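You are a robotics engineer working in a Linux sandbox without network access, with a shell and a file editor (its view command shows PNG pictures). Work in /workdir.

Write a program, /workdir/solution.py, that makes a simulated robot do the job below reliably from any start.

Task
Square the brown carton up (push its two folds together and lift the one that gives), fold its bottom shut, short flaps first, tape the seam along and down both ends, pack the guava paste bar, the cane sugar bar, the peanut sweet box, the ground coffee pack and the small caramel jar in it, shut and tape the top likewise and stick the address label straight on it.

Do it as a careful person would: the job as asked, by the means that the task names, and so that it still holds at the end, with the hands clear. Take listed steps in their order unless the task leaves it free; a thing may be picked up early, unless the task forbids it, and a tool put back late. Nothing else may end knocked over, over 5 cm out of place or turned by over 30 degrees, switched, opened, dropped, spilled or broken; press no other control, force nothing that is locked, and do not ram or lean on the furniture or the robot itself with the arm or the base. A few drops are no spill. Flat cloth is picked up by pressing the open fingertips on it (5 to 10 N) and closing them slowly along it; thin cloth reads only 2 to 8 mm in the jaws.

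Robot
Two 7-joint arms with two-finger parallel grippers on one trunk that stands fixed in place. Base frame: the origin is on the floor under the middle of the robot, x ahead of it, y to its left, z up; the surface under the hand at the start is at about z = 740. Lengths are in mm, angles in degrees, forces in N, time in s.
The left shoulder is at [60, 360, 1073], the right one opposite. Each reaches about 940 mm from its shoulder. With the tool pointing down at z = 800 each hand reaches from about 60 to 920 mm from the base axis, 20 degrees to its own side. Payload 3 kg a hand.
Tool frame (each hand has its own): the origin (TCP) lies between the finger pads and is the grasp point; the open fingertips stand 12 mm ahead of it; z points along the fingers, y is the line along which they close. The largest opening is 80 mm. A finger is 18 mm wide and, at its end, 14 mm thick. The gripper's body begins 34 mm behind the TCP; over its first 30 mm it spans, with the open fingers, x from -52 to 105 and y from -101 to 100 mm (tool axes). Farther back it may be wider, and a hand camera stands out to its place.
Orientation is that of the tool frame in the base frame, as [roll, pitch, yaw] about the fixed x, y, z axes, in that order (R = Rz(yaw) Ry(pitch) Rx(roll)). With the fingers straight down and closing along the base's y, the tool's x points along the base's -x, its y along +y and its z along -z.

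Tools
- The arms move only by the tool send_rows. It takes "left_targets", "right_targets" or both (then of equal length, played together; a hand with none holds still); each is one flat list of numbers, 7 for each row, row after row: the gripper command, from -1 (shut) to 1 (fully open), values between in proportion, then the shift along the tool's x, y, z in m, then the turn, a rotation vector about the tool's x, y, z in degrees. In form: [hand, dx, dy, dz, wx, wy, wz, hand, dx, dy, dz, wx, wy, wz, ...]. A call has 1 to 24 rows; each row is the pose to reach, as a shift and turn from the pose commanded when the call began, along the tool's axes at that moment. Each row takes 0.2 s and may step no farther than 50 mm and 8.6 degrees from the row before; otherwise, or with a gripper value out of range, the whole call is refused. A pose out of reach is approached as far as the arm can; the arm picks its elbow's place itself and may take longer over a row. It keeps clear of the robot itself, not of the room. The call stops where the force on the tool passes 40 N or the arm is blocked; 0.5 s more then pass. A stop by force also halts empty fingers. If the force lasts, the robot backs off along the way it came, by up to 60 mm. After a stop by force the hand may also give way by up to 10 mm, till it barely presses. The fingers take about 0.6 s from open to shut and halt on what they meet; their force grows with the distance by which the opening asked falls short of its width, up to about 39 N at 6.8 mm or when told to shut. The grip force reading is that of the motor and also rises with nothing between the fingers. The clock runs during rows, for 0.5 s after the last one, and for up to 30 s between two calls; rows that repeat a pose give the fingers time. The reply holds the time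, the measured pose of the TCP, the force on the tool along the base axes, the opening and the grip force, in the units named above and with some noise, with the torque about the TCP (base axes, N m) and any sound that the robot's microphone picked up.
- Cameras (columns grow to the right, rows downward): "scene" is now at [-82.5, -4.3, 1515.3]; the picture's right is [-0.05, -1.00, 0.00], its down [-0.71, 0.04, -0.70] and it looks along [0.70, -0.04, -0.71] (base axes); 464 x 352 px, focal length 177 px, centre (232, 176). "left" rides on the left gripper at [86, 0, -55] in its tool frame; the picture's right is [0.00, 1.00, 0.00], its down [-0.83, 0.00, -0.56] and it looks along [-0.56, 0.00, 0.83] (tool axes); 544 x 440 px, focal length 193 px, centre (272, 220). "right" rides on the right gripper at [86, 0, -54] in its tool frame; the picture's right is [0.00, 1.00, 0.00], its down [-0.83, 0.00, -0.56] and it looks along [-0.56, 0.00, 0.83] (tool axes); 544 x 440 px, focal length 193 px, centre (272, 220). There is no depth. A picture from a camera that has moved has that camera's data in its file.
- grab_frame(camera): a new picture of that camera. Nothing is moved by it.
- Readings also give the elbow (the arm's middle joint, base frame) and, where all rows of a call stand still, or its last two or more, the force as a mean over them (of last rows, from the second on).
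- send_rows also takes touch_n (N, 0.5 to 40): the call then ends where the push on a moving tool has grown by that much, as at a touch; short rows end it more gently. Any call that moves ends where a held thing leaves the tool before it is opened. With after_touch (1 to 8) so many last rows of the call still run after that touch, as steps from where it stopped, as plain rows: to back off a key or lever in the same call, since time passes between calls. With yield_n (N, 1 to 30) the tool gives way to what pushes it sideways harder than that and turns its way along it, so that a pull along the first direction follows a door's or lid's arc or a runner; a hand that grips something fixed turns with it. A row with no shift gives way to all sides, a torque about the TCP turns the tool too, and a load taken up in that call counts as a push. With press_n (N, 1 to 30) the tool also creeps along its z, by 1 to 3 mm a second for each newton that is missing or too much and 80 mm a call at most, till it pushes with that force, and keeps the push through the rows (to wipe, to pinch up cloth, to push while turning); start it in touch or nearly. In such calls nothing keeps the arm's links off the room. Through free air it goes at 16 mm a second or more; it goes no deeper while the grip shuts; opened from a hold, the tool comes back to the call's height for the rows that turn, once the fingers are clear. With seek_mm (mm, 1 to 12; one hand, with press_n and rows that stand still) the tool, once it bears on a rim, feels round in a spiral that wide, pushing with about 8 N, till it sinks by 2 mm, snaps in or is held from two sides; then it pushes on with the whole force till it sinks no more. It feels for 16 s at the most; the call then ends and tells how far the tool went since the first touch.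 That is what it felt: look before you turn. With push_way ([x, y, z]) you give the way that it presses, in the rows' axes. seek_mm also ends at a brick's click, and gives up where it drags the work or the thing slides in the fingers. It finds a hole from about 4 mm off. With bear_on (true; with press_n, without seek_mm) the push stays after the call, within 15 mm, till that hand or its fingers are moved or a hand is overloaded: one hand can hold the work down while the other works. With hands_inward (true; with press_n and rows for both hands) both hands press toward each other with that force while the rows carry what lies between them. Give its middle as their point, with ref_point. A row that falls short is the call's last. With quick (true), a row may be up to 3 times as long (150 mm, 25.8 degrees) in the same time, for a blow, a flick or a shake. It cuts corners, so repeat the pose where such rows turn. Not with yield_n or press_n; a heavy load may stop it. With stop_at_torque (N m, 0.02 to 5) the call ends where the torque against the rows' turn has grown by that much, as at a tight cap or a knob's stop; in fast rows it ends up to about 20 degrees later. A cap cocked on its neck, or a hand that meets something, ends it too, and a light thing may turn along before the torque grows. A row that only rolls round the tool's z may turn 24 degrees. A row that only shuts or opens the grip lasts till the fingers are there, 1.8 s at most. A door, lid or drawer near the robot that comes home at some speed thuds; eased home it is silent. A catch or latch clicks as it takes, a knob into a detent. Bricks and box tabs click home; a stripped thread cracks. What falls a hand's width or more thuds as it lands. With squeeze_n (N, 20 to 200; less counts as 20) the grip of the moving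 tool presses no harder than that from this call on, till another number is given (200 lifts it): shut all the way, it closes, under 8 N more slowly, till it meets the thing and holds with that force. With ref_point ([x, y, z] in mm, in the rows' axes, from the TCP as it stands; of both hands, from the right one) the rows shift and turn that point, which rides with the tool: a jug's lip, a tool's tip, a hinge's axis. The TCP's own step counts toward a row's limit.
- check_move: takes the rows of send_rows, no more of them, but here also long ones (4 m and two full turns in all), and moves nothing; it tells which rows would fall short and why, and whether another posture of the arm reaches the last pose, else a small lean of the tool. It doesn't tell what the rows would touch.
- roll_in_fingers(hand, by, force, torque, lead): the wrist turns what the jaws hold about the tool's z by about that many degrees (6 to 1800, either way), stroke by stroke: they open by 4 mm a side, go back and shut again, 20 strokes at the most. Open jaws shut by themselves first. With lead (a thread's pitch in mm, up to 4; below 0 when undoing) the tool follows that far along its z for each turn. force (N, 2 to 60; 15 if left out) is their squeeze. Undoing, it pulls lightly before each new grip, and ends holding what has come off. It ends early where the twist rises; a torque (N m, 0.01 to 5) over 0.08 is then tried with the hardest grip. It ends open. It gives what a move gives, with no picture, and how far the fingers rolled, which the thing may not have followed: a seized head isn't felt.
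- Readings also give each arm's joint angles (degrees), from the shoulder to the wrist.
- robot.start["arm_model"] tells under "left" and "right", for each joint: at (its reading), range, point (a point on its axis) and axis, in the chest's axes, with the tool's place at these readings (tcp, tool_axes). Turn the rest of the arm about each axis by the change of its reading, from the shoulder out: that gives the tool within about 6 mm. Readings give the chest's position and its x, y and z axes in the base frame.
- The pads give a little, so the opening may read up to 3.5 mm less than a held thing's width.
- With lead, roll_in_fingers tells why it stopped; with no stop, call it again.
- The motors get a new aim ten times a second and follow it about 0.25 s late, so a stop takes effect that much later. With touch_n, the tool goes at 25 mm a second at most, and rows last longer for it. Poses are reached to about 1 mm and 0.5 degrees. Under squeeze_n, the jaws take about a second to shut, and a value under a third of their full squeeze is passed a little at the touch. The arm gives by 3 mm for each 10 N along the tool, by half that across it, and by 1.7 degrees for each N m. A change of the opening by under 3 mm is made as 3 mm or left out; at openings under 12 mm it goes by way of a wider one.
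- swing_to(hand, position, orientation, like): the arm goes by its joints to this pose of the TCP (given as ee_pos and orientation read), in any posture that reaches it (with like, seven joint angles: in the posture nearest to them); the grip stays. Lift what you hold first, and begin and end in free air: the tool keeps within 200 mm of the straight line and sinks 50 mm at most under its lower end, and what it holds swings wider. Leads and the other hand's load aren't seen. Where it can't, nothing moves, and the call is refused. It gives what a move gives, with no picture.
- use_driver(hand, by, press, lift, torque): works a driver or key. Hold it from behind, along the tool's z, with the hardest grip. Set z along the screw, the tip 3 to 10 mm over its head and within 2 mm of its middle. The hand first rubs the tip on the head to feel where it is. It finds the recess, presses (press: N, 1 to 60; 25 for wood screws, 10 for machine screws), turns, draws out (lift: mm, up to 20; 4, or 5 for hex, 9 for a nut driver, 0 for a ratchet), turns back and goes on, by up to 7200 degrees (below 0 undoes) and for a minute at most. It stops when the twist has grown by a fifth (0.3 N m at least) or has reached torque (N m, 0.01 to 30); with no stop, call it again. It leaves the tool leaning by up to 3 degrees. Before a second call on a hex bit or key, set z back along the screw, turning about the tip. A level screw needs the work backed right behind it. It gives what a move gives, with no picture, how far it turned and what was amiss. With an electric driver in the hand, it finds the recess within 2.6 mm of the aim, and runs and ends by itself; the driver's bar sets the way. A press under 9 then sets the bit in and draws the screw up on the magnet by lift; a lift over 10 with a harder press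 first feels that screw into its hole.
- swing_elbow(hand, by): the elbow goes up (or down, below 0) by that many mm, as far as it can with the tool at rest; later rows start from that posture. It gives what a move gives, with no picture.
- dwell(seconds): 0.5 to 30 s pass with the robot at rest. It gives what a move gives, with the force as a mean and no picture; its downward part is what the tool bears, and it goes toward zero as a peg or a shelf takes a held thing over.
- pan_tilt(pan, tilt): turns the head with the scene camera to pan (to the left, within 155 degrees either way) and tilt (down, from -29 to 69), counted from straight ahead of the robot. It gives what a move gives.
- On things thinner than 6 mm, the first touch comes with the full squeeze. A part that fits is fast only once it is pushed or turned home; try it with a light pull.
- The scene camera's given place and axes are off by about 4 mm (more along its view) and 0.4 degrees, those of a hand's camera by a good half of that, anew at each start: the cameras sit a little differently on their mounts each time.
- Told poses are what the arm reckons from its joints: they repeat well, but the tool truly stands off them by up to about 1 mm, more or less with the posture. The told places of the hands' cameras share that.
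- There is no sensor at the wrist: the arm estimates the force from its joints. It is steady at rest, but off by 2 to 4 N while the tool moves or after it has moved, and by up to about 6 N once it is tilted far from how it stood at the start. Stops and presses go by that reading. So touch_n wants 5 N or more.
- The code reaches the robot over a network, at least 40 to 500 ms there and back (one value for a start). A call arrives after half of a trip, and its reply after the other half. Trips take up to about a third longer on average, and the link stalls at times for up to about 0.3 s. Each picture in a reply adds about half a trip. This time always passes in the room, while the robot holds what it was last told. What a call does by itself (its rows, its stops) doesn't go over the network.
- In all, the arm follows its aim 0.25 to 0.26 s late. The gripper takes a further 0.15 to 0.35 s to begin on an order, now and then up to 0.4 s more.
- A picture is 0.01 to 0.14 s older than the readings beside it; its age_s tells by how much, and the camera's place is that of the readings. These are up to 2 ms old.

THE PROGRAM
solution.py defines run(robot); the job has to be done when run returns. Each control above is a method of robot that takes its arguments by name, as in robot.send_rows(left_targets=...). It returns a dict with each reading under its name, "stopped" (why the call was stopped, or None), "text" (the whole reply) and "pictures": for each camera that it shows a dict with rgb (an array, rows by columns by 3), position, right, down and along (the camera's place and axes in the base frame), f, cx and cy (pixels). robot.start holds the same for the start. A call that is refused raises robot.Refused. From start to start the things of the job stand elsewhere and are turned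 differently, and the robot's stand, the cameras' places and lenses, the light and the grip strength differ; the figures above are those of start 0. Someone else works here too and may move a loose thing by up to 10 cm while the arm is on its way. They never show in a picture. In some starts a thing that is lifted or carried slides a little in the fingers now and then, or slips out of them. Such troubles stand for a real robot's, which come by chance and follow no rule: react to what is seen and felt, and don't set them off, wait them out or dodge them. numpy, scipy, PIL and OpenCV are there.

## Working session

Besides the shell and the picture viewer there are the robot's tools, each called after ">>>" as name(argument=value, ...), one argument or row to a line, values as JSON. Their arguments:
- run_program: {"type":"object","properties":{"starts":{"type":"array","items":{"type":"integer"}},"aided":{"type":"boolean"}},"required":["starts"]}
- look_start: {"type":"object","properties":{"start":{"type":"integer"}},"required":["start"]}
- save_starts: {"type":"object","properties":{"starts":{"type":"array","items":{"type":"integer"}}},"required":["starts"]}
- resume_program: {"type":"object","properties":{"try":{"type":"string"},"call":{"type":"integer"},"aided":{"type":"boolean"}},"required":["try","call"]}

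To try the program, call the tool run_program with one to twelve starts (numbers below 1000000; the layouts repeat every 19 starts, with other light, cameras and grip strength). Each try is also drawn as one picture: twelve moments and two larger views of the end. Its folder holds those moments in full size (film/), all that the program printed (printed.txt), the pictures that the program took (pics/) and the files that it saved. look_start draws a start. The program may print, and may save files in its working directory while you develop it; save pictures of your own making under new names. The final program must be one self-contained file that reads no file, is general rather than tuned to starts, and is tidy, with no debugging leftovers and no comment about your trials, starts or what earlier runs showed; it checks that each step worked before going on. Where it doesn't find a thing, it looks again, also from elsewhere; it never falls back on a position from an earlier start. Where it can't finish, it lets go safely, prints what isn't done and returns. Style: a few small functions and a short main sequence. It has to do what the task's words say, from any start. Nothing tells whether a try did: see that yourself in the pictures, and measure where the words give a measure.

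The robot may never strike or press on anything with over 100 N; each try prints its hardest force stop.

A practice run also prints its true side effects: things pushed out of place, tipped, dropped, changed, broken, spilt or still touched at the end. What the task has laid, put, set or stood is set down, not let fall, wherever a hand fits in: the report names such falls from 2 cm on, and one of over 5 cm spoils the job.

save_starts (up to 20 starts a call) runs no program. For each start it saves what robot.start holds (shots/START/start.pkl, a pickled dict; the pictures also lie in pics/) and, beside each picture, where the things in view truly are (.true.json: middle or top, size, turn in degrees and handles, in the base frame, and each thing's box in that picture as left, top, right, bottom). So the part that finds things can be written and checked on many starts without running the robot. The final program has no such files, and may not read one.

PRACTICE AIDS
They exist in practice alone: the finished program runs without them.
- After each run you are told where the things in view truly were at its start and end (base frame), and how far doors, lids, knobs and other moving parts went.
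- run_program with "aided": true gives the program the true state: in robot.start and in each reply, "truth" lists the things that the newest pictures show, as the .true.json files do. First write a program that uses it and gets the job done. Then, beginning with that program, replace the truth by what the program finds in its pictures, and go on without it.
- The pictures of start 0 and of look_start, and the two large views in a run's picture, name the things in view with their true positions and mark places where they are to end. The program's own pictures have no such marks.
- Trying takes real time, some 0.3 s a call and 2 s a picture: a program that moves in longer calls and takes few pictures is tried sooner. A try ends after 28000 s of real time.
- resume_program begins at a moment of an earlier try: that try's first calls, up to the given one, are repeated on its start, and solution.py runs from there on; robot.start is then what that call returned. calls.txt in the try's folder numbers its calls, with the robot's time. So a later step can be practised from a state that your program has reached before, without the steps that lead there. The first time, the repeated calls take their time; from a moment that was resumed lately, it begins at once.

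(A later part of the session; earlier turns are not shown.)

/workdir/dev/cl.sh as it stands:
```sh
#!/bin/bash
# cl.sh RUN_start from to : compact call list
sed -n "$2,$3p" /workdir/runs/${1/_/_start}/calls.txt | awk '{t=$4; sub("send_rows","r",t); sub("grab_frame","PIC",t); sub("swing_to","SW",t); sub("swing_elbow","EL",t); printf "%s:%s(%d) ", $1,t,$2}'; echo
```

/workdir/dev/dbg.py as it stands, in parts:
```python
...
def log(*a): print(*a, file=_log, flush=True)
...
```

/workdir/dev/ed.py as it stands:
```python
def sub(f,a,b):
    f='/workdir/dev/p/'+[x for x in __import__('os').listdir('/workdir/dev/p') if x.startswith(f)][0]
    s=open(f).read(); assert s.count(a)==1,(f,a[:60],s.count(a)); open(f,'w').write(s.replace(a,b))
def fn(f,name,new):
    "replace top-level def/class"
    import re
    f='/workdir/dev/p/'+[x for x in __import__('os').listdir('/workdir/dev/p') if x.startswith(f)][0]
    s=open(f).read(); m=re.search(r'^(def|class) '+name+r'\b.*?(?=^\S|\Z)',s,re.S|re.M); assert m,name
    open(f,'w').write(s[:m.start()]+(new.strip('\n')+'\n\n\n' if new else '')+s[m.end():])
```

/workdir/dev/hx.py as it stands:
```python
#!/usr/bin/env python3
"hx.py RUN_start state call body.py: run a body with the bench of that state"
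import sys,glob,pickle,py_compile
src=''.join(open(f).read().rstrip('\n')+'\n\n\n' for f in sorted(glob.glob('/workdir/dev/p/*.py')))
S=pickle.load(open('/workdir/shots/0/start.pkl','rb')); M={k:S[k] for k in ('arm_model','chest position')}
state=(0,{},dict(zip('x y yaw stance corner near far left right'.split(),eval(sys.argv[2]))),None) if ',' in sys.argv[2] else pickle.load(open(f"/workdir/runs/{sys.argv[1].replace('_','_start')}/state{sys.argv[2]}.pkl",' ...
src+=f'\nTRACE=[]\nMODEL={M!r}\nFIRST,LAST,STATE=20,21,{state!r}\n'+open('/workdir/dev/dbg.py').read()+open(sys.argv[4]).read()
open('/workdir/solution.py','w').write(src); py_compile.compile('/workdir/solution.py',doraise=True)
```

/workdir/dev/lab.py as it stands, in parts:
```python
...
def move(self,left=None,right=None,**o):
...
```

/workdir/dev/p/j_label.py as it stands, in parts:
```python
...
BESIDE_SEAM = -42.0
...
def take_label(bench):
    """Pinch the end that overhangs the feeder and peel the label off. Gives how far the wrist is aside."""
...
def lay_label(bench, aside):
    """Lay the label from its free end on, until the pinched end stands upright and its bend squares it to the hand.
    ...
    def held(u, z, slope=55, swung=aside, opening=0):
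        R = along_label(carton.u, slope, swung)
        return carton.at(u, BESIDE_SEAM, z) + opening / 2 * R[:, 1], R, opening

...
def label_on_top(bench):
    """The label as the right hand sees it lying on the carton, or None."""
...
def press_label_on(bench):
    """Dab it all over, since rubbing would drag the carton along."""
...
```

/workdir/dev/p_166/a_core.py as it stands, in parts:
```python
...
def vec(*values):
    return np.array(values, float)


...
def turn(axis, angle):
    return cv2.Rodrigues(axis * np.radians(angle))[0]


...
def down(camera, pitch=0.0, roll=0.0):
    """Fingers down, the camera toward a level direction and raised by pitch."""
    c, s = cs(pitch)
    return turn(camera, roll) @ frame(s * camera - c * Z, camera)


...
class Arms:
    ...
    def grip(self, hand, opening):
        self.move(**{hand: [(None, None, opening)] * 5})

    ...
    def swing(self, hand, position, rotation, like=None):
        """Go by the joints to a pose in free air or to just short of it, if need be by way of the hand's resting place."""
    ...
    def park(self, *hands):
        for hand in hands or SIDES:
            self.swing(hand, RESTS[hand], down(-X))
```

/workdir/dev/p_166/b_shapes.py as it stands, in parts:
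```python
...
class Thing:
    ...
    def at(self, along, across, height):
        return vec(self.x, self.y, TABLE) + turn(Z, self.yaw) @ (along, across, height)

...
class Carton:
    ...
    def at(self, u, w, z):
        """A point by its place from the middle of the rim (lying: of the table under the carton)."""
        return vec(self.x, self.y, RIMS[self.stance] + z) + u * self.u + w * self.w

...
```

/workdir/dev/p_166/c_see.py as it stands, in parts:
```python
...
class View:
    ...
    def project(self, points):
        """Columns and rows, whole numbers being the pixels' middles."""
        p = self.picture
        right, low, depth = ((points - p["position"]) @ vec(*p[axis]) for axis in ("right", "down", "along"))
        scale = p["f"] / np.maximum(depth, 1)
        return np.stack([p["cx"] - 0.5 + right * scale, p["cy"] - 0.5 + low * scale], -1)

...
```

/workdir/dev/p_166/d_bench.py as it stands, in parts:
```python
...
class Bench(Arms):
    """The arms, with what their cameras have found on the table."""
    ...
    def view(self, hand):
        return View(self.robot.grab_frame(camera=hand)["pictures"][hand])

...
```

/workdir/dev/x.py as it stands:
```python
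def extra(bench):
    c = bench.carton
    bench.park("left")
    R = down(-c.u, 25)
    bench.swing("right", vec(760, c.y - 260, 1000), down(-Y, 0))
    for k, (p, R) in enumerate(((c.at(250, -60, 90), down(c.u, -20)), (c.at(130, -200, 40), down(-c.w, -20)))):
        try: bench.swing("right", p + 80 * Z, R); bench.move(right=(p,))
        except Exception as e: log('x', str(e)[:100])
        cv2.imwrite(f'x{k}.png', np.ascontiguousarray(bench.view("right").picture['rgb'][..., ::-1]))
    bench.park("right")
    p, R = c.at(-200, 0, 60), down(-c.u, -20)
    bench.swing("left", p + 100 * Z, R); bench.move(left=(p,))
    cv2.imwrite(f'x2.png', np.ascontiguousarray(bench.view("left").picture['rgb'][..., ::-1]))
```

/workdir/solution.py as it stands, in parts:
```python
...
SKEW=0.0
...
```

View /tmp/a.png

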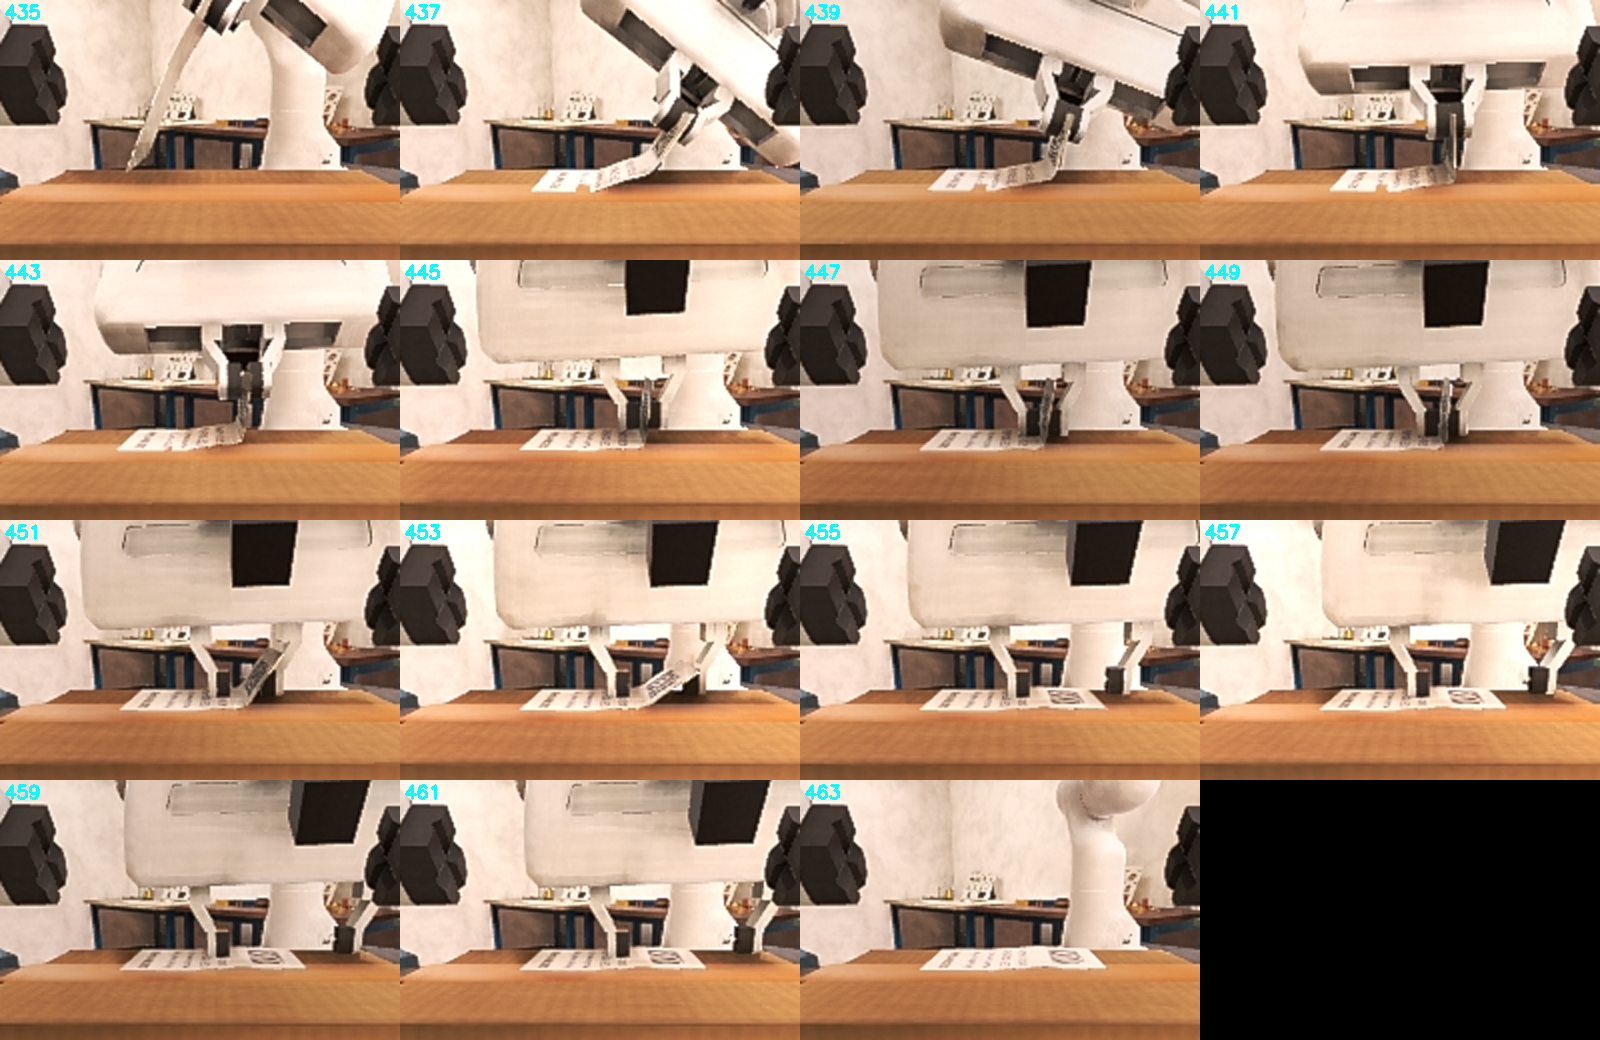

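```bash
cd /workdir/dev; cat > /tmp/e.py <<'E'
from ed import sub
sub('j_','''held(-33, 41, 72), held(-21, 42, 92)]''','''held(-36, 41, 72), held(-27, 42, 90)]''')
sub('j_','''[held(-21, 42, 92, aside, 5)] * 4 + [held(-21, 21, 93, 0, 5)]''','''[held(-27, 42, 90, aside, 5)] * 4 + [held(-30, 21, 93, min(aside, 20), 5)]''')
E
PYTHONPATH=. python3 /tmp/e.py; cat > x7.py <<'E'

def run(robot):
    bench=Bench(robot); c=bench.carton
    def show(tag):
        t=_truth.get('address label'); log('LABEL',tag,np.round(turn(Z,-c.yaw)@(vec(*t['centre'])-c.at(0,0,0)),1).tolist(),round(t['yaw']+90-c.yaw,1),t['tilt'],t['size'])
    aside=take_label(bench); lay_label(bench,aside+SKEW); bench.grip('right',0)
    log('seen',label_on_top(bench) is not None); show('laid')
    press_label_on(bench); show('pressed'); log(_truth['address label'])
    bench.park('right'); bench.swing('left',c.at(0,100,60),down(c.w,-35)); v=bench.view('left')
    px=v.project(c.at(0,BESIDE_SEAM,0)).astype(int); cv2.imwrite('watch.png',cv2.resize(v.picture['rgb'][...,::-1][px[1]-40:px[1]+40,px[0]-100:px[0]+100][::-1,::-1],None,fx=5,fy=5,interpolation=cv2.INTER_CUBIC))
E
(echo SKEW=0; cat x7.py) > /tmp/x.py; ./hx.py 149_165 "628.25,3.375,-42.44,'upright',90,90,90,90,90" 418 /tmp/x.py
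```

```text
{'x': 628.25, 'y': 3.375, 'yaw': -42.44, 'stance': 'upright', 'corner': 90, 'near': 90, 'far': 90, 'left': 90, 'right': 90}
```

>>> resume_program(
  try="149_start165",
  call=418,
  aided=true,
)

```text
start 165: the program crashed; ended at 861 s after 9 calls; force stops 1, the hardest at 40 N; side effects: sweets label is still touched; picture: runs/168_start165/film.png
truly, at the start (base frame, mm): guava paste bar middle [599.0, 365.0, 756.0], turned -108.0 degrees; brown carton inside top [665.0, 125.0, 828.0], turned -90.0 degrees; cane sugar bar middle [688.0, 309.0, 754.0], turned -69.0 degrees; peanut sweet box middle [890.0, 330.0, 757.0], turned -9.0 degrees; ground coffee pack middle [736.0, 512.0, 759.0], turned 178.0 degrees; small caramel jar middle [615.0, 477.0, 770.0], turned -46.0 degrees; address label middle [695.0, -435.0, 815.0], turned -90.0 degrees; brown carton back bottom flap middle [616.0, -45.0, 752.0], turned to 0.0 degrees (shut 90.0, open 0.0); brown carton back wall middle [710.0, -45.0, 752.0], turned to 178.0 degrees (shut 90.0, open 0.0); brown carton front bottom flap middle [616.0, 125.0, 742.0], turned to 0.0 degrees (shut 90.0, open 0.0); red tape gun middle [724.0, -266.0, 769.0], turned 2.0 degrees; brown carton back top flap middle [804.0, -45.0, 752.0], turned to 0.0 degrees (shut 90.0, open 0.0); brown carton left bottom flap middle [620.0, 160.0, 749.0], turned to 0.0 degrees (shut 90.0, open 0.0); brown carton left wall middle [710.0, 160.0, 749.0], turned to 2.0 degrees (shut 90.0, open 0.0); brown carton front top flap middle [804.0, 125.0, 742.0], turned to 0.0 degrees (shut 90.0, open 0.0); brown carton left top flap middle [800.0, 160.0, 749.0], turned to 0.0 degrees (shut 90.0, open 0.0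)
truly, at the end (base frame, mm): brown carton middle [571.0, -59.0, 792.0], turned 138.0 degrees; address label middle [703.0, -435.0, 828.0], turned -89.0 degrees; label feeder middle [721.0, -435.0, 777.0], turned -90.0 degrees; red tape gun middle [685.0, -244.0, 769.0], turned 2.0 degrees; brown carton right top flap middle [570.0, 58.0, 839.0], turned to 90.0 degrees (shut 90.0, open 0.0); brown carton back top flap middle [657.0, 38.0, 843.0], turned to 90.3 degrees (shut 90.0, open 0.0); brown carton right wall middle [538.0, 87.0, 792.0], turned to 89.7 degrees (shut 90.0, open 0.0); brown carton back wall middle [686.0, 71.0, 792.0], turned to 90.3 degrees (shut 90.0, open 0.0); brown carton front top flap middle [600.0, -27.0, 843.0], turned to 90.2 degrees (shut 90.0, open 0.0)
truly, parts that move: brown carton back bottom flap turns from 90 (shut) to 0 (open) degrees: 0 at the start, 0 to 0 on the way, 0 at the end; brown carton back wall turns from 90 (shut) to 0 (open) degrees: 178 at the start, 90.3 to 178 on the way, 90.3 at the end; brown carton front bottom flap turns from 90 (shut) to 0 (open) degrees: 0 at the start, 0 to 0 on the way, 0 at the end; brown carton back top flap turns from 90 (shut) to 0 (open) degrees: 0 at the start, 0 to 90.3 on the way, 90.3 at the end; brown carton left bottom flap turns from 90 (shut) to 0 (open) degrees: 0 at the start, 0 to 0 on the way, 0 at the end; brown carton left wall turns from 90 (shut) to 0 (open) degrees: 2 at the start, 2 to 89.7 on the way, 89.7 at the end; brown carton front top flap turns from 90 (shut) to 0 (open) degrees: 0 at the start, 0 to 90.2 on the way, 90.2 at the end; brown carton left top flap turns from 90 (shut) to 0 (open) degrees: 0 at the start, 0 to 90 on the way, 90 at the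 end
Traceback (most recent call last):
  File "solution.py", line 1772, in run
    aside=take_label(bench); lay_label(bench,aside+SKEW); bench.grip('right',0)
  File "solution.py", line 1525, in take_label
    bench.move(right=[(p + 9 * Z, R, 0)] * 6)
    ~~~~~~~~~~^^^^^^^^^^^^^^^^^^^^^^^^^^^^^^^
  File "solution.py", line 222, in move
    return any(self.play({hand: path[i:i + 24] for hand, path in paths.items()}, **options)
  File "solution.py", line 222, in <genexpr>
    return any(self.play({hand: path[i:i + 24] for hand, path in paths.items()}, **options)
               ~~~~~~~~~^^^^^^^^^^^^^^^^^^^^^^^^^^^^^^^^^^^^^^^^^^^^^^^^^^^^^^^^^^^^^^^^^^^
  File "solution.py", line 192, in play
    if self.call("send_rows", paths, **options):
       ~~~~~~~~~^^^^^^^^^^^^^^^^^^^^^^^^^^^^^^^
  File "solution.py", line 1681, in call
    try: return _call(self, tool, hands, **a)
                ~~~~~^^^^^^^^^^^^^^^^^^^^^^^^
  File "solution.py", line 180, in call
    require(not stopped, stopped)
    ~~~~~~~^^^^^^^^^^^^^^^^^^^^^^
  File "solution.py", line 30, in require
    raise Failed(complaint)
<run_path>.Failed: stopped in row 3 (right hand): the force on the tool passed its limit at 40 N (the readings are from after the stop); the commanded pose is now the measured one
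```

```bash
cd /workdir/dev; grep -v '^  [0-9]' /workdir/runs/168_start165/log.txt | cut -c1-400; grep 'lay_label' /workdir/runs/168_start165/log.txt | cut -c1-120; cp /workdir/runs/168_start165/watch.png /tmp/a.png
```

```text
FIT 421 address  1.00 694 -433 -0 | err -1.0 1.8 -0.4 tilt 0
FIT 424 address  1.00 698 -436 -2 | err 3.0 -1.0 -1.9 tilt 0
FELT room addres 250cp: cannot stat '/workdir/runs/168_start165/watch.png': No such file or directory
```

View /tmp/a.png

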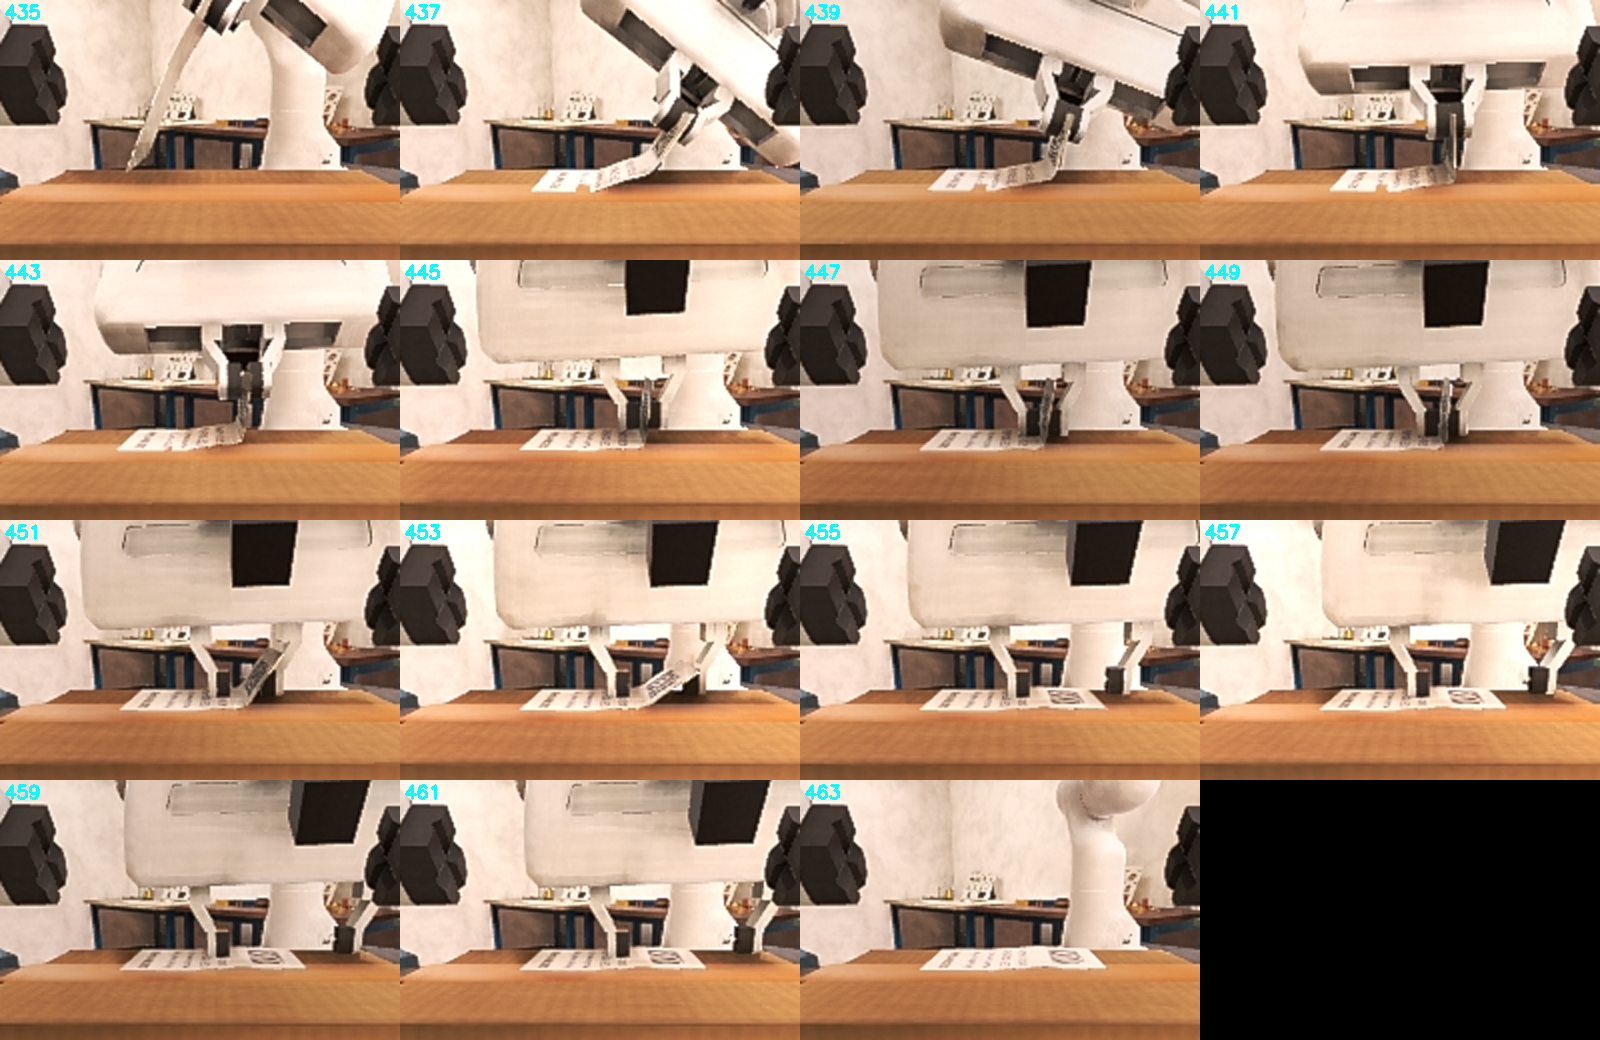

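```bash
cd /workdir/dev; for r in 161 162 163 164 165 167 168; do echo $r; grep 'FIT 424\|take_label' /workdir/runs/${r}_start165/log.txt | sed -n '1,20p' | tail -7 | cut -c1-100 | head -5; done; grep -h -A4 'FIT.*address' /workdir/runs/146_*/log.txt | grep -h 'FIT.*address' | awk '{print $4,$9,$10,$11}' | tr '\n' ';' | cut -c1-1500
```

```text
161
FIT 424 address  1.00 697 -436 -1 | err 2.0 -1.0 -1.1 tilt 0
  425 t858 take_label r[610 -434 825] F[0 -1 -2] w29.8
  426 t860 take_label r[648 -435 826] F[-1 0 -2] w30.1
  427 t862 take_label r[649 -436 839] F[-1 -2 7] w0.3
  428 t863 take_label r[648 -435 852] F[0 0 -3] w0.3
162
FIT 424 address  1.00 698 -436 -1 | err 3.0 -0.8 -0.9 tilt 0
  425 t859 take_label r[612 -435 826] F[0 -1 -3] w29.8
  426 t860 take_label r[647 -435 826] F[-6 0 -3] w30.4
  427 t862 take_label r[651 -436 839] F[2 -2 5] w0.3
  428 t863 take_label r[649 -434 853] F[0 -1 -2] w0.3
163
FIT 424 address  1.00 697 -436 -0 | err 2.0 -1.0 -0.4 tilt 0
  425 t859 take_label r[610 -435 826] F[-1 -2 -2] w29.8
  426 t860 take_label r[648 -436 826] F[-2 0 -3] w30.1
  427 t862 take_label r[649 -436 836] F[2 -1 0] w0.3
  428 t863 take_label r[648 -435 852] F[0 0 -2] w0.3
164
FIT 424 address  1.00 697 -436 -1 | err 2.0 -1.0 -1.1 tilt 0
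  425 t859 take_label r[610 -434 825] F[0 -2 -2] w29.8
  426 t860 take_label r[647 -435 826] F[-7 0 -2] w30.4
  427 t862 take_label r[650 -436 839] F[-1 -2 5] w0.3
  428 t863 take_label r[648 -435 853] F[-1 0 -2] w0.3
165
FIT 424 address  1.00 698 -436 0 | err 2.5 -0.8 0.0 tilt 0
  425 t858 take_label r[612 -436 826] F[0 -1 -2] w29.8
  426 t859 take_label r[647 -436 826] F[-4 0 0] w30.1
  427 t861 take_label r[650 -437 839] F[-2 -2 7] w0.3
  428 t862 take_label r[648 -436 852] F[1 0 -3] w0.3
167
FIT 424 address  1.00 697 -436 1 | err 2.0 -0.5 0.6 tilt 0
  425 t858 take_label r[611 -436 826] F[0 0 -2] w29.8
  426 t860 take_label r[648 -436 825] F[0 -1 -2] w29.8
  427 t862 take_label r[649 -436 836] F[2 -1 3] w0.3
  428 t863 take_label r[648 -436 851] F[-1 0 -2] w0.3
168
FIT 424 address  1.00 698 -436 -2 | err 3.0 -1.0 -1.9 tilt 0
  425 t859 take_label r[612 -434 825] F[0 -2 -3] w29.8
  426 t860 take_label r[647 -434 826] F[-5 0 -2] w30.4
  427 t861 take_label r[650 -436 839] F[0 1 3] w0.3 stopped in row 3 (right hand): the force on the 
1.00 err 0.8 1.0;1.00 err 1.0 1.0;0.99 err -1.0 -0.8;0.99 err 0.7 0.2;0.99 err 1.5 -1.3;0.99 err -1.2 0.2;0.99 err -1.0 0.0;0.97 err -3.8 -1.2;0.98 err -0.6 2.1;0.96 err -0.9 -2.6;0.99 err -2.0 0.2;1.00 err -0.5 0.0;1.00 err -1.5 2.0;0.99 err 1.0 1.0;0.99 err -1.7 0.5;0.99 err -0.8 1.5;1.00 err 0.0 1.2;1.00 err -0.2 0.5;1.00 err -0.7 -0.9;1.00 err 0.6 0.1;0.99 err 0.0 -3.2;0.99 err 0.0 -3.0;0.97 err -4.5 -3.8;0.98 err -3.2 3.0;0.98 err -0.5 -2.7;1.00 err -2.5 -0.5;1.00 err -2.2 -0.5;1.00 err 0.8 1.5;0.99 err 0.9 2.0;1.00 err -1.6 3.0;0.99 err 2.8 -2.2;0.99 err 3.0 -2.0;0.98 err -0.8 -1.5;0.99 err -1.2 -0.1;0.99 err 0.5 -2.1;0.99 err -0.5 2.8;0.99 err -0.2 3.0;0.99 err 1.2 -0.2;0.99 err -1.4 -0.3;0.99 err -0.1 2.0;0.99 err 1.5 1.8;0.99 err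 1.0 1.5;0.99 err 0.0 -1.5;0.98 err 1.0 -0.4;0.99 err 1.7 0.1;0.99 err -2.5 0.2;0.99 err -2.5 0.2;0.99 err -0.5 2.0;0.99 err 0.1 3.3;0.99 err -1.4 0.5;0.99 err 0.0 0.0;0.99 err -0.5 0.0;0.99 err -1.5 0.2;0.99 err -1.4 0.1;0.99 err -0.4 -0.4;1.00 err 0.0 -1.2;1.00 err 0.0 -1.0;0.99 err -2.5 -0.2;0.99 err -0.8 1.5;1.00 err 0.7 -1.3;
```

```bash
cd /workdir/dev; cat > /tmp/e.py <<'E'
from ed import sub
sub('j_','''label.at(-49, 0, 86)''','''label.at(-50.5, 0, 86)''')
sub('j_','''    bench.move(right=[(p + 9 * Z, R, 0)] * 6)
''','''    bench.move(right=[(p + 9 * Z,)] + [(p + 9 * Z, R, 0)] * 6)
''')
E
PYTHONPATH=. python3 /tmp/e.py; (echo SKEW=0; cat x7.py) > /tmp/x.py; ./hx.py 149_165 "628.25,3.375,-42.44,'upright',90,90,90,90,90" 418 /tmp/x.py
```

```text
{'x': 628.25, 'y': 3.375, 'yaw': -42.44, 'stance': 'upright', 'corner': 90, 'near': 90, 'far': 90, 'left': 90, 'right': 90}
```

>>> resume_program(
  try="149_start165",
  call=418,
  aided=true,
)

```text
start 165: the program ran to its end; ended at 962 s after 67 calls; force stops 0; side effects: none; picture: runs/169_start165/film.png
truly, at the start (base frame, mm): guava paste bar middle [599.0, 365.0, 756.0], turned -108.0 degrees; brown carton inside top [665.0, 125.0, 828.0], turned -90.0 degrees; cane sugar bar middle [688.0, 309.0, 754.0], turned -69.0 degrees; peanut sweet box middle [890.0, 330.0, 757.0], turned -9.0 degrees; ground coffee pack middle [736.0, 512.0, 759.0], turned 178.0 degrees; small caramel jar middle [615.0, 477.0, 770.0], turned -46.0 degrees; address label middle [695.0, -435.0, 815.0], turned -90.0 degrees; brown carton back bottom flap middle [616.0, -45.0, 752.0], turned to 0.0 degrees (shut 90.0, open 0.0); brown carton back wall middle [710.0, -45.0, 752.0], turned to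 178.0 degrees (shut 90.0, open 0.0); brown carton front bottom flap middle [616.0, 125.0, 742.0], turned to 0.0 degrees (shut 90.0, open 0.0); red tape gun middle [724.0, -266.0, 769.0], turned 2.0 degrees; brown carton back top flap middle [804.0, -45.0, 752.0], turned to 0.0 degrees (shut 90.0, open 0.0); brown carton left bottom flap middle [620.0, 160.0, 749.0], turned to 0.0 degrees (shut 90.0, open 0.0); brown carton left wall middle [710.0, 160.0, 749.0], turned to 2.0 degrees (shut 90.0, open 0.0); brown carton front top flap middle [804.0, 125.0, 742.0], turned to 0.0 degrees (shut 90.0, open 0.0); brown carton left top flap middle [800.0, 160.0, 749.0], turned to 0.0 degrees (shut 90.0, open 0.0)
truly, at the end (base frame, mm): brown carton middle [577.0, -63.0, 792.0], turned 139.0 degrees; address label middle [599.0, -26.0, 845.0], turned -131.0 degrees; brown carton back top flap middle [662.0, 35.0, 843.0], turned to 90.0 degrees (shut 90.0, open 0.0); brown carton back wall middle [691.0, 68.0, 792.0], turned to 90.3 degrees (shut 90.0, open 0.0); brown carton right top flap middle [575.0, 54.0, 839.0], turned to 89.9 degrees (shut 90.0, open 0.0); brown carton left top flap middle [693.0, -50.0, 839.0], turned to 89.9 degrees (shut 90.0, open 0.0); brown carton front top flap middle [606.0, -31.0, 843.0], turned to 90.1 degrees (shut 90.0, open 0.0); brown carton back bottom flap middle [662.0, 35.0, 742.0], turned to 90.0 degrees (shut 90.0, open 0.0); brown carton right wall middle [542.0, 82.0, 792.0], turned to 89.7 degrees (shut 90.0, open 0.0); brown carton left wall middle [726.0, -78.0, 792.0], turned to 89.7 degrees (shut 90.0, open 0.0); red tape gun middle [685.0, -244.0, 769.0], turned 2.0 degrees; label feeder middle [721.0, -435.0, 777.0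], turned -90.0 degrees; leaflet middle [1069.0, 50.0, 873.0], turned -90.0 degrees
truly, parts that move: brown carton back bottom flap turns from 90 (shut) to 0 (open) degrees: 0 at the start, 0 to 90 on the way, 90 at the end; brown carton back wall turns from 90 (shut) to 0 (open) degrees: 178 at the start, 90.3 to 178 on the way, 90.3 at the end; brown carton front bottom flap turns from 90 (shut) to 0 (open) degrees: 0 at the start, 0 to 0 on the way, 0 at the end; brown carton back top flap turns from 90 (shut) to 0 (open) degrees: 0 at the start, 0 to 90.3 on the way, 90 at the end; brown carton left bottom flap turns from 90 (shut) to 0 (open) degrees: 0 at the start, 0 to 0 on the way, 0 at the end; brown carton left wall turns from 90 (shut) to 0 (open) degrees: 2 at the start, 2 to 89.7 on the way, 89.7 at the end; brown carton front top flap turns from 90 (shut) to 0 (open) degrees: 0 at the start, 0 to 90.2 on the way, 90.1 at the end; brown carton left top flap turns from 90 (shut) to 0 (open) degrees: 0 at the start, 0 to 90 on the way, 89.9 at the end
```

```bash
cd /workdir/dev; grep -v '^  [0-9]' /workdir/runs/169_start165/log.txt | cut -c1-400; grep 'lay_label\|take_label' /workdir/runs/169_start165/log.txt | cut -c1-120; cp /workdir/runs/169_start165/watch.png /tmp/b.png
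```

```text
FIT 421 address  1.00 694 -433 -0 | err -1.0 2.0 -0.2 tilt 0
FIT 424 address  1.00 698 -435 1 | err 2.5 0.0 1.1 tilt 0
FELT room addres 256
FIT 442 address  0.99 601 -25 -42 | err 2.4 0.6 -1.1 tilt 0
seen True
LABEL laid [-1.8, -41.4, 2.0] 1.4 0 [76.0, 114.0, 0.0]
FIT 482 address  0.99 602 -25 -42 | err 2.7 0.6 -1.1 tilt 0
LABEL pressed [-1.8, -41.4, 2.0] 1.4 0 [76.0, 114.0, 0.0]
{'name': 'address label', 'centre': [599.0, -26.0, 845.0], 'size': [76.0, 114.0, 0.0], 'yaw': -131.0, 'tilt': 0, 'foot_top_z': [845.0, 845.0]}
  425 t859 take_label r[610 -437 827] F[-1 -2 -2] w29.8
  426 t860 take_label r[646 -435 825] F[-1 0 -2] w29.8
  427 t862 take_label r[648 -435 837] F[1 -1 2] w0.3
  428 t863 take_label r[646 -435 852] F[0 -1 -2] w0.3
  429 t867 take_label r[610 -436 965] F[0 0 -3] w0.3
  430 t868 take_label r[610 -436 1065] F[-1 0 -3] w0.3
  433 t877 lay_label r[600 -28 951] F[1 0 -1] w0.3
  434 t882 lay_label r[568 2 887] F[1 0 -2] w0.3
  435 t884 lay_label r[579 -9 884] F[0 -1 -1] w0.3
  436 t888 lay_label r[579 -10 863] F[1 -1 -1] w4.8
  437 t889 lay_label>press r[579 -9 860] F[0 -3 8] w4.8
  438 t894 lay_label r[559 10 860] F[6 -7 8] w73.6
  439 t897 lay_label r[555 12 976] F[2 -2 -1] w72.6
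```

View /tmp/b.png

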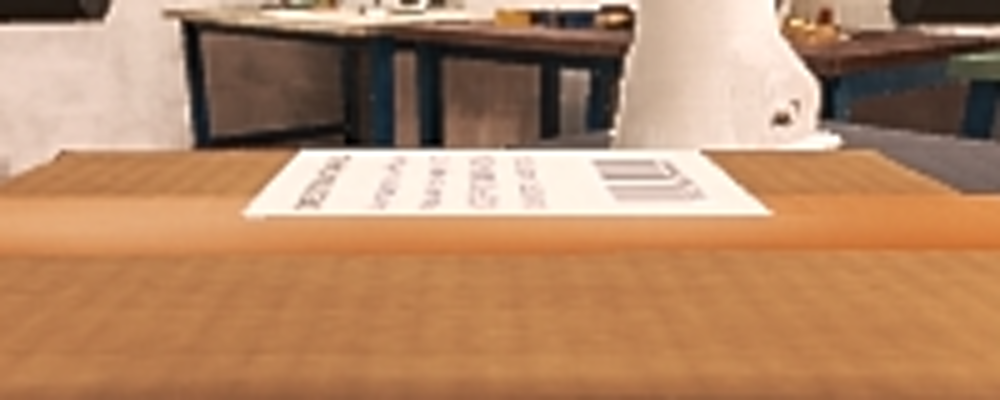

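```bash
cd /workdir/dev; sed -i 's/min(aside, 20), 5/min(aside, 28), 5/' p/j_label.py; n=$(grep -n dwell /workdir/runs/166_start184/calls.txt | tail -1 | cut -d: -f1); ./cl.sh 166_184 $n $((n+75)); n=$(grep -n dwell /workdir/runs/166_start180/calls.txt | tail -1 | cut -d: -f1); ./cl.sh 166_180 $n $((n+75)); for s in 175 177; do cat /workdir/runs/159_start$s/printed.txt; done;  n=$(grep -n dwell /workdir/runs/159_start175/calls.txt | tail -1 | cut -d: -f1); ./cl.sh 159_175 $n $((n+45))
```

```text
344:dwell(723) 345:r(726) 346:SW(728) 347:SW(730) 348:PIC(731) 349:PIC(731) 350:SW(735) 351:PIC(735) 352:SW(743) 353:r(745) 354:PIC(746) 355:r(747) 356:r(749) 357:r(751) 358:r(753) 359:r(755) 360:r(757) 361:SW(760) 362:SW(762) 363:r(763) 364:PIC(763) 365:r(764) 366:r(767) 367:r(769) 368:r(770) 369:r(771) 370:r(777) 371:r(778) 372:EL(779) 373:r(783) 374:EL(785) 375:r(787) 376:r(789) 377:r(792) 378:r(794) 379:r(796) 380:r(798) 381:r(802) 382:EL(803) 383:r(805) 384:EL(806) 385:r(808) 386:r(810) 387:r(813) 388:r(815) 389:r(817) 390:r(821) 391:r(822) 392:r(825) 393:r(830) 394:r(835) 395:r(837) 396:r(840) 397:r(845) 398:r(847) 399:r(847) 400:SW(853) 401:r(854) 402:r(857) 403:r(859) 404:r(860) 405:r(863) 406:SW(867) 407:r(869) 408:r(871) 409:r(874) 410:r(877) 411:SW(881) 412:SW(884) 413:SW(887) 414:PIC(887) 415:PIC(887) 416:SW(892) 417:PIC(892) 418:SW(898) 419:SW(902) 
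379:dwell(830) 380:r(834) 381:SW(836) 382:SW(840) 383:PIC(840) 384:PIC(840) 385:SW(845) 386:PIC(845) 387:SW(855) 388:r(856) 389:PIC(856) 390:r(858) 391:r(860) 392:r(862) 393:r(865) 394:r(867) 395:r(869) 396:SW(872) 397:SW(875) 398:r(877) 399:PIC(877) 400:r(879) 401:r(881) 402:r(883) 403:r(885) 404:r(887) 405:r(892) 406:r(893) 407:EL(895) 408:r(898) 409:EL(900) 410:r(903) 411:r(905) 412:r(908) 413:r(909) 414:r(912) 415:r(914) 416:r(918) 417:EL(920) 418:r(922) 419:EL(923) 420:r(925) 421:r(927) 422:r(931) 423:r(933) 424:r(935) 425:r(939) 426:r(940) 427:r(943) 428:r(948) 429:r(953) 430:r(954) 431:r(959) 432:r(964) 433:r(964) 434:r(965) 435:r(968) 436:r(972) 437:r(974) 438:r(977) 439:r(981) 440:r(984) 441:r(985) 442:r(988) 443:r(991) 444:SW(993) 445:SW(996) 446:PIC(997) 447:PIC(997) 448:PIC(998) 449:PIC(998) 450:SW(1002) 451:PIC(1002) 452:SW(1005) 453:PIC(1005) 454:SW(1007) 
Trouble at 'tape the top': it slipped out of the fingers
Trouble at 'tape the top': a pose was out of reach
Trouble at 'tape the bottom': a pose was out of reach
343:dwell(870) 344:r(874) 345:SW(876) 346:SW(879) 347:PIC(879) 348:PIC(880) 349:SW(885) 350:PIC(885) 351:SW(890) 352:SW(895) 353:r(897) 354:PIC(897) 355:r(899) 356:r(902) 357:r(904) 358:r(907) 359:r(908) 360:r(914) 361:r(918) 362:r(921) 363:r(923) 364:r(926) 365:r(929) 366:SW(932) 367:r(934) 368:r(936) 369:r(938) 370:r(941) 371:SW(943) 372:SW(946) 373:SW(950) 374:PIC(950) 375:PIC(951) 376:SW(956) 377:PIC(957) 378:SW(961) 379:PIC(962) 380:SW(969) 381:r(972) 382:r(975) 383:r(980) 384:r(982) 385:SW(987) 386:PIC(988) 387:SW(1000) 388:SW(1003) 
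```

```bash
cd /workdir/dev; diff -r p p_166; wc -l p/*.py; cat bld.py
```

```text
diff -r p/j_label.py p_166/j_label.py
19c19
<         label.at(-50.5, 0, 86), along_label(heading(label.yaw), 40, aside), 30), [-25, 20, 0, 115, 80, 55, -14])
---
>         label.at(-49, 0, 86), along_label(heading(label.yaw), 40, aside), 30), [-25, 20, 0, 115, 80, 55, -14])
23c23
<     bench.move(right=[(p + 9 * Z,)] + [(p + 9 * Z, R, 0)] * 6)
---
>     bench.move(right=[(p + 9 * Z, R, 0)] * 6)
33,34c33
<     Barely open, so that it cannot spring away, the fingers slide down that end and press the label on.
<     The front finger then holds it down while the one that it sticks to opens.
---
>     The free finger then holds it down while the finger that it sticks to opens.
38,39c37,38
<     def held(u, z, slope=55, swung=aside, opening=0):
<         R = along_label(carton.u, slope, swung)
---
>     def held(u, z, slope=55, opening=0):
>         R = along_label(carton.u, slope, aside)
46,47c45,46
<     bench.move(right=[held(-36, 41, 72), held(-27, 42, 90)], step=3, swivel=3)
<     bench.move(right=[held(-27, 42, 90, aside, 5)] * 4 + [held(-30, 21, 93, min(aside, 28), 5)], step=3, swivel=3)
---
>     bench.move(right=[held(-33, 41, 72), held(-21, 42, 92)], step=3, swivel=3)
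>     bench.move(right=[held(*place) for place in np.linspace((-21, 42, 92, 14), (-24, 24, 94, 56), 10)])
50,51c49,50
<     bench.move(right=[(p - back * carton.u, R, 9 + 2 * back) for back in (*range(0, 32, 2), 32, 32)])
<     bench.shift("right", 120 * Z, step=10)
---
>     bench.move(right=[(p - back * carton.u, R, 56 + 2 * back) for back in (2, 4, 6, 8, 10, 12, 12, 12)])
>     bench.move(right=held(-72, 140, 85, 80), step=10)
  297 p/a_core.py
  151 p/b_shapes.py
  153 p/c_see.py
  148 p/d_bench.py
  152 p/e_square.py
  105 p/f_flaps.py
  303 p/g_tape.py
   79 p/h_flip.py
  108 p/i_pack.py
   90 p/j_label.py
   66 p/k_main.py
 1652 total
#!/usr/bin/env python3
# bld.py            -> final program;  bld.py dev [last] [run first]  -> with logging, steps first..last
import os,sys,glob,pickle,py_compile
src=''.join(open(f).read().rstrip('\n')+'\n\n\n' for f in sorted(glob.glob('/workdir/dev/p/*.py'))).rstrip('\n')+'\n'
a=sys.argv[1:]
if a:
    last=int(a[1]) if len(a)>1 else 99; first=0; state=None
    if len(a)>2:
        first=int(a[3].split("_")[0]); d=(glob.glob('/workdir/runs/'+a[2].replace('_start','_').replace('_','_start')) if '_' in a[2] else glob.glob(f'/workdir/runs/{a[2]}_*'))[0]; state=pickle.load(open(f"{d}/state{a[3]}.pkl","rb")); print('resume',d.split('/')[-1],'call',state[0])
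    S=pickle.load(open('/workdir/shots/0/start.pkl','rb')); M={k:S[k] for k in ('arm_model','chest position')}
    src+=f'\nTRACE={os.environ.get("TRACE","").split()!r}\nMODEL={M!r}\nFIRST,LAST,STATE={first},{last+1},{state!r}\n'+open('/workdir/dev/dbg.py').read()
open('/workdir/solution.py','w').write(src); py_compile.compile('/workdir/solution.py',doraise=True); print('built',src.count('\n'),'lines')
```

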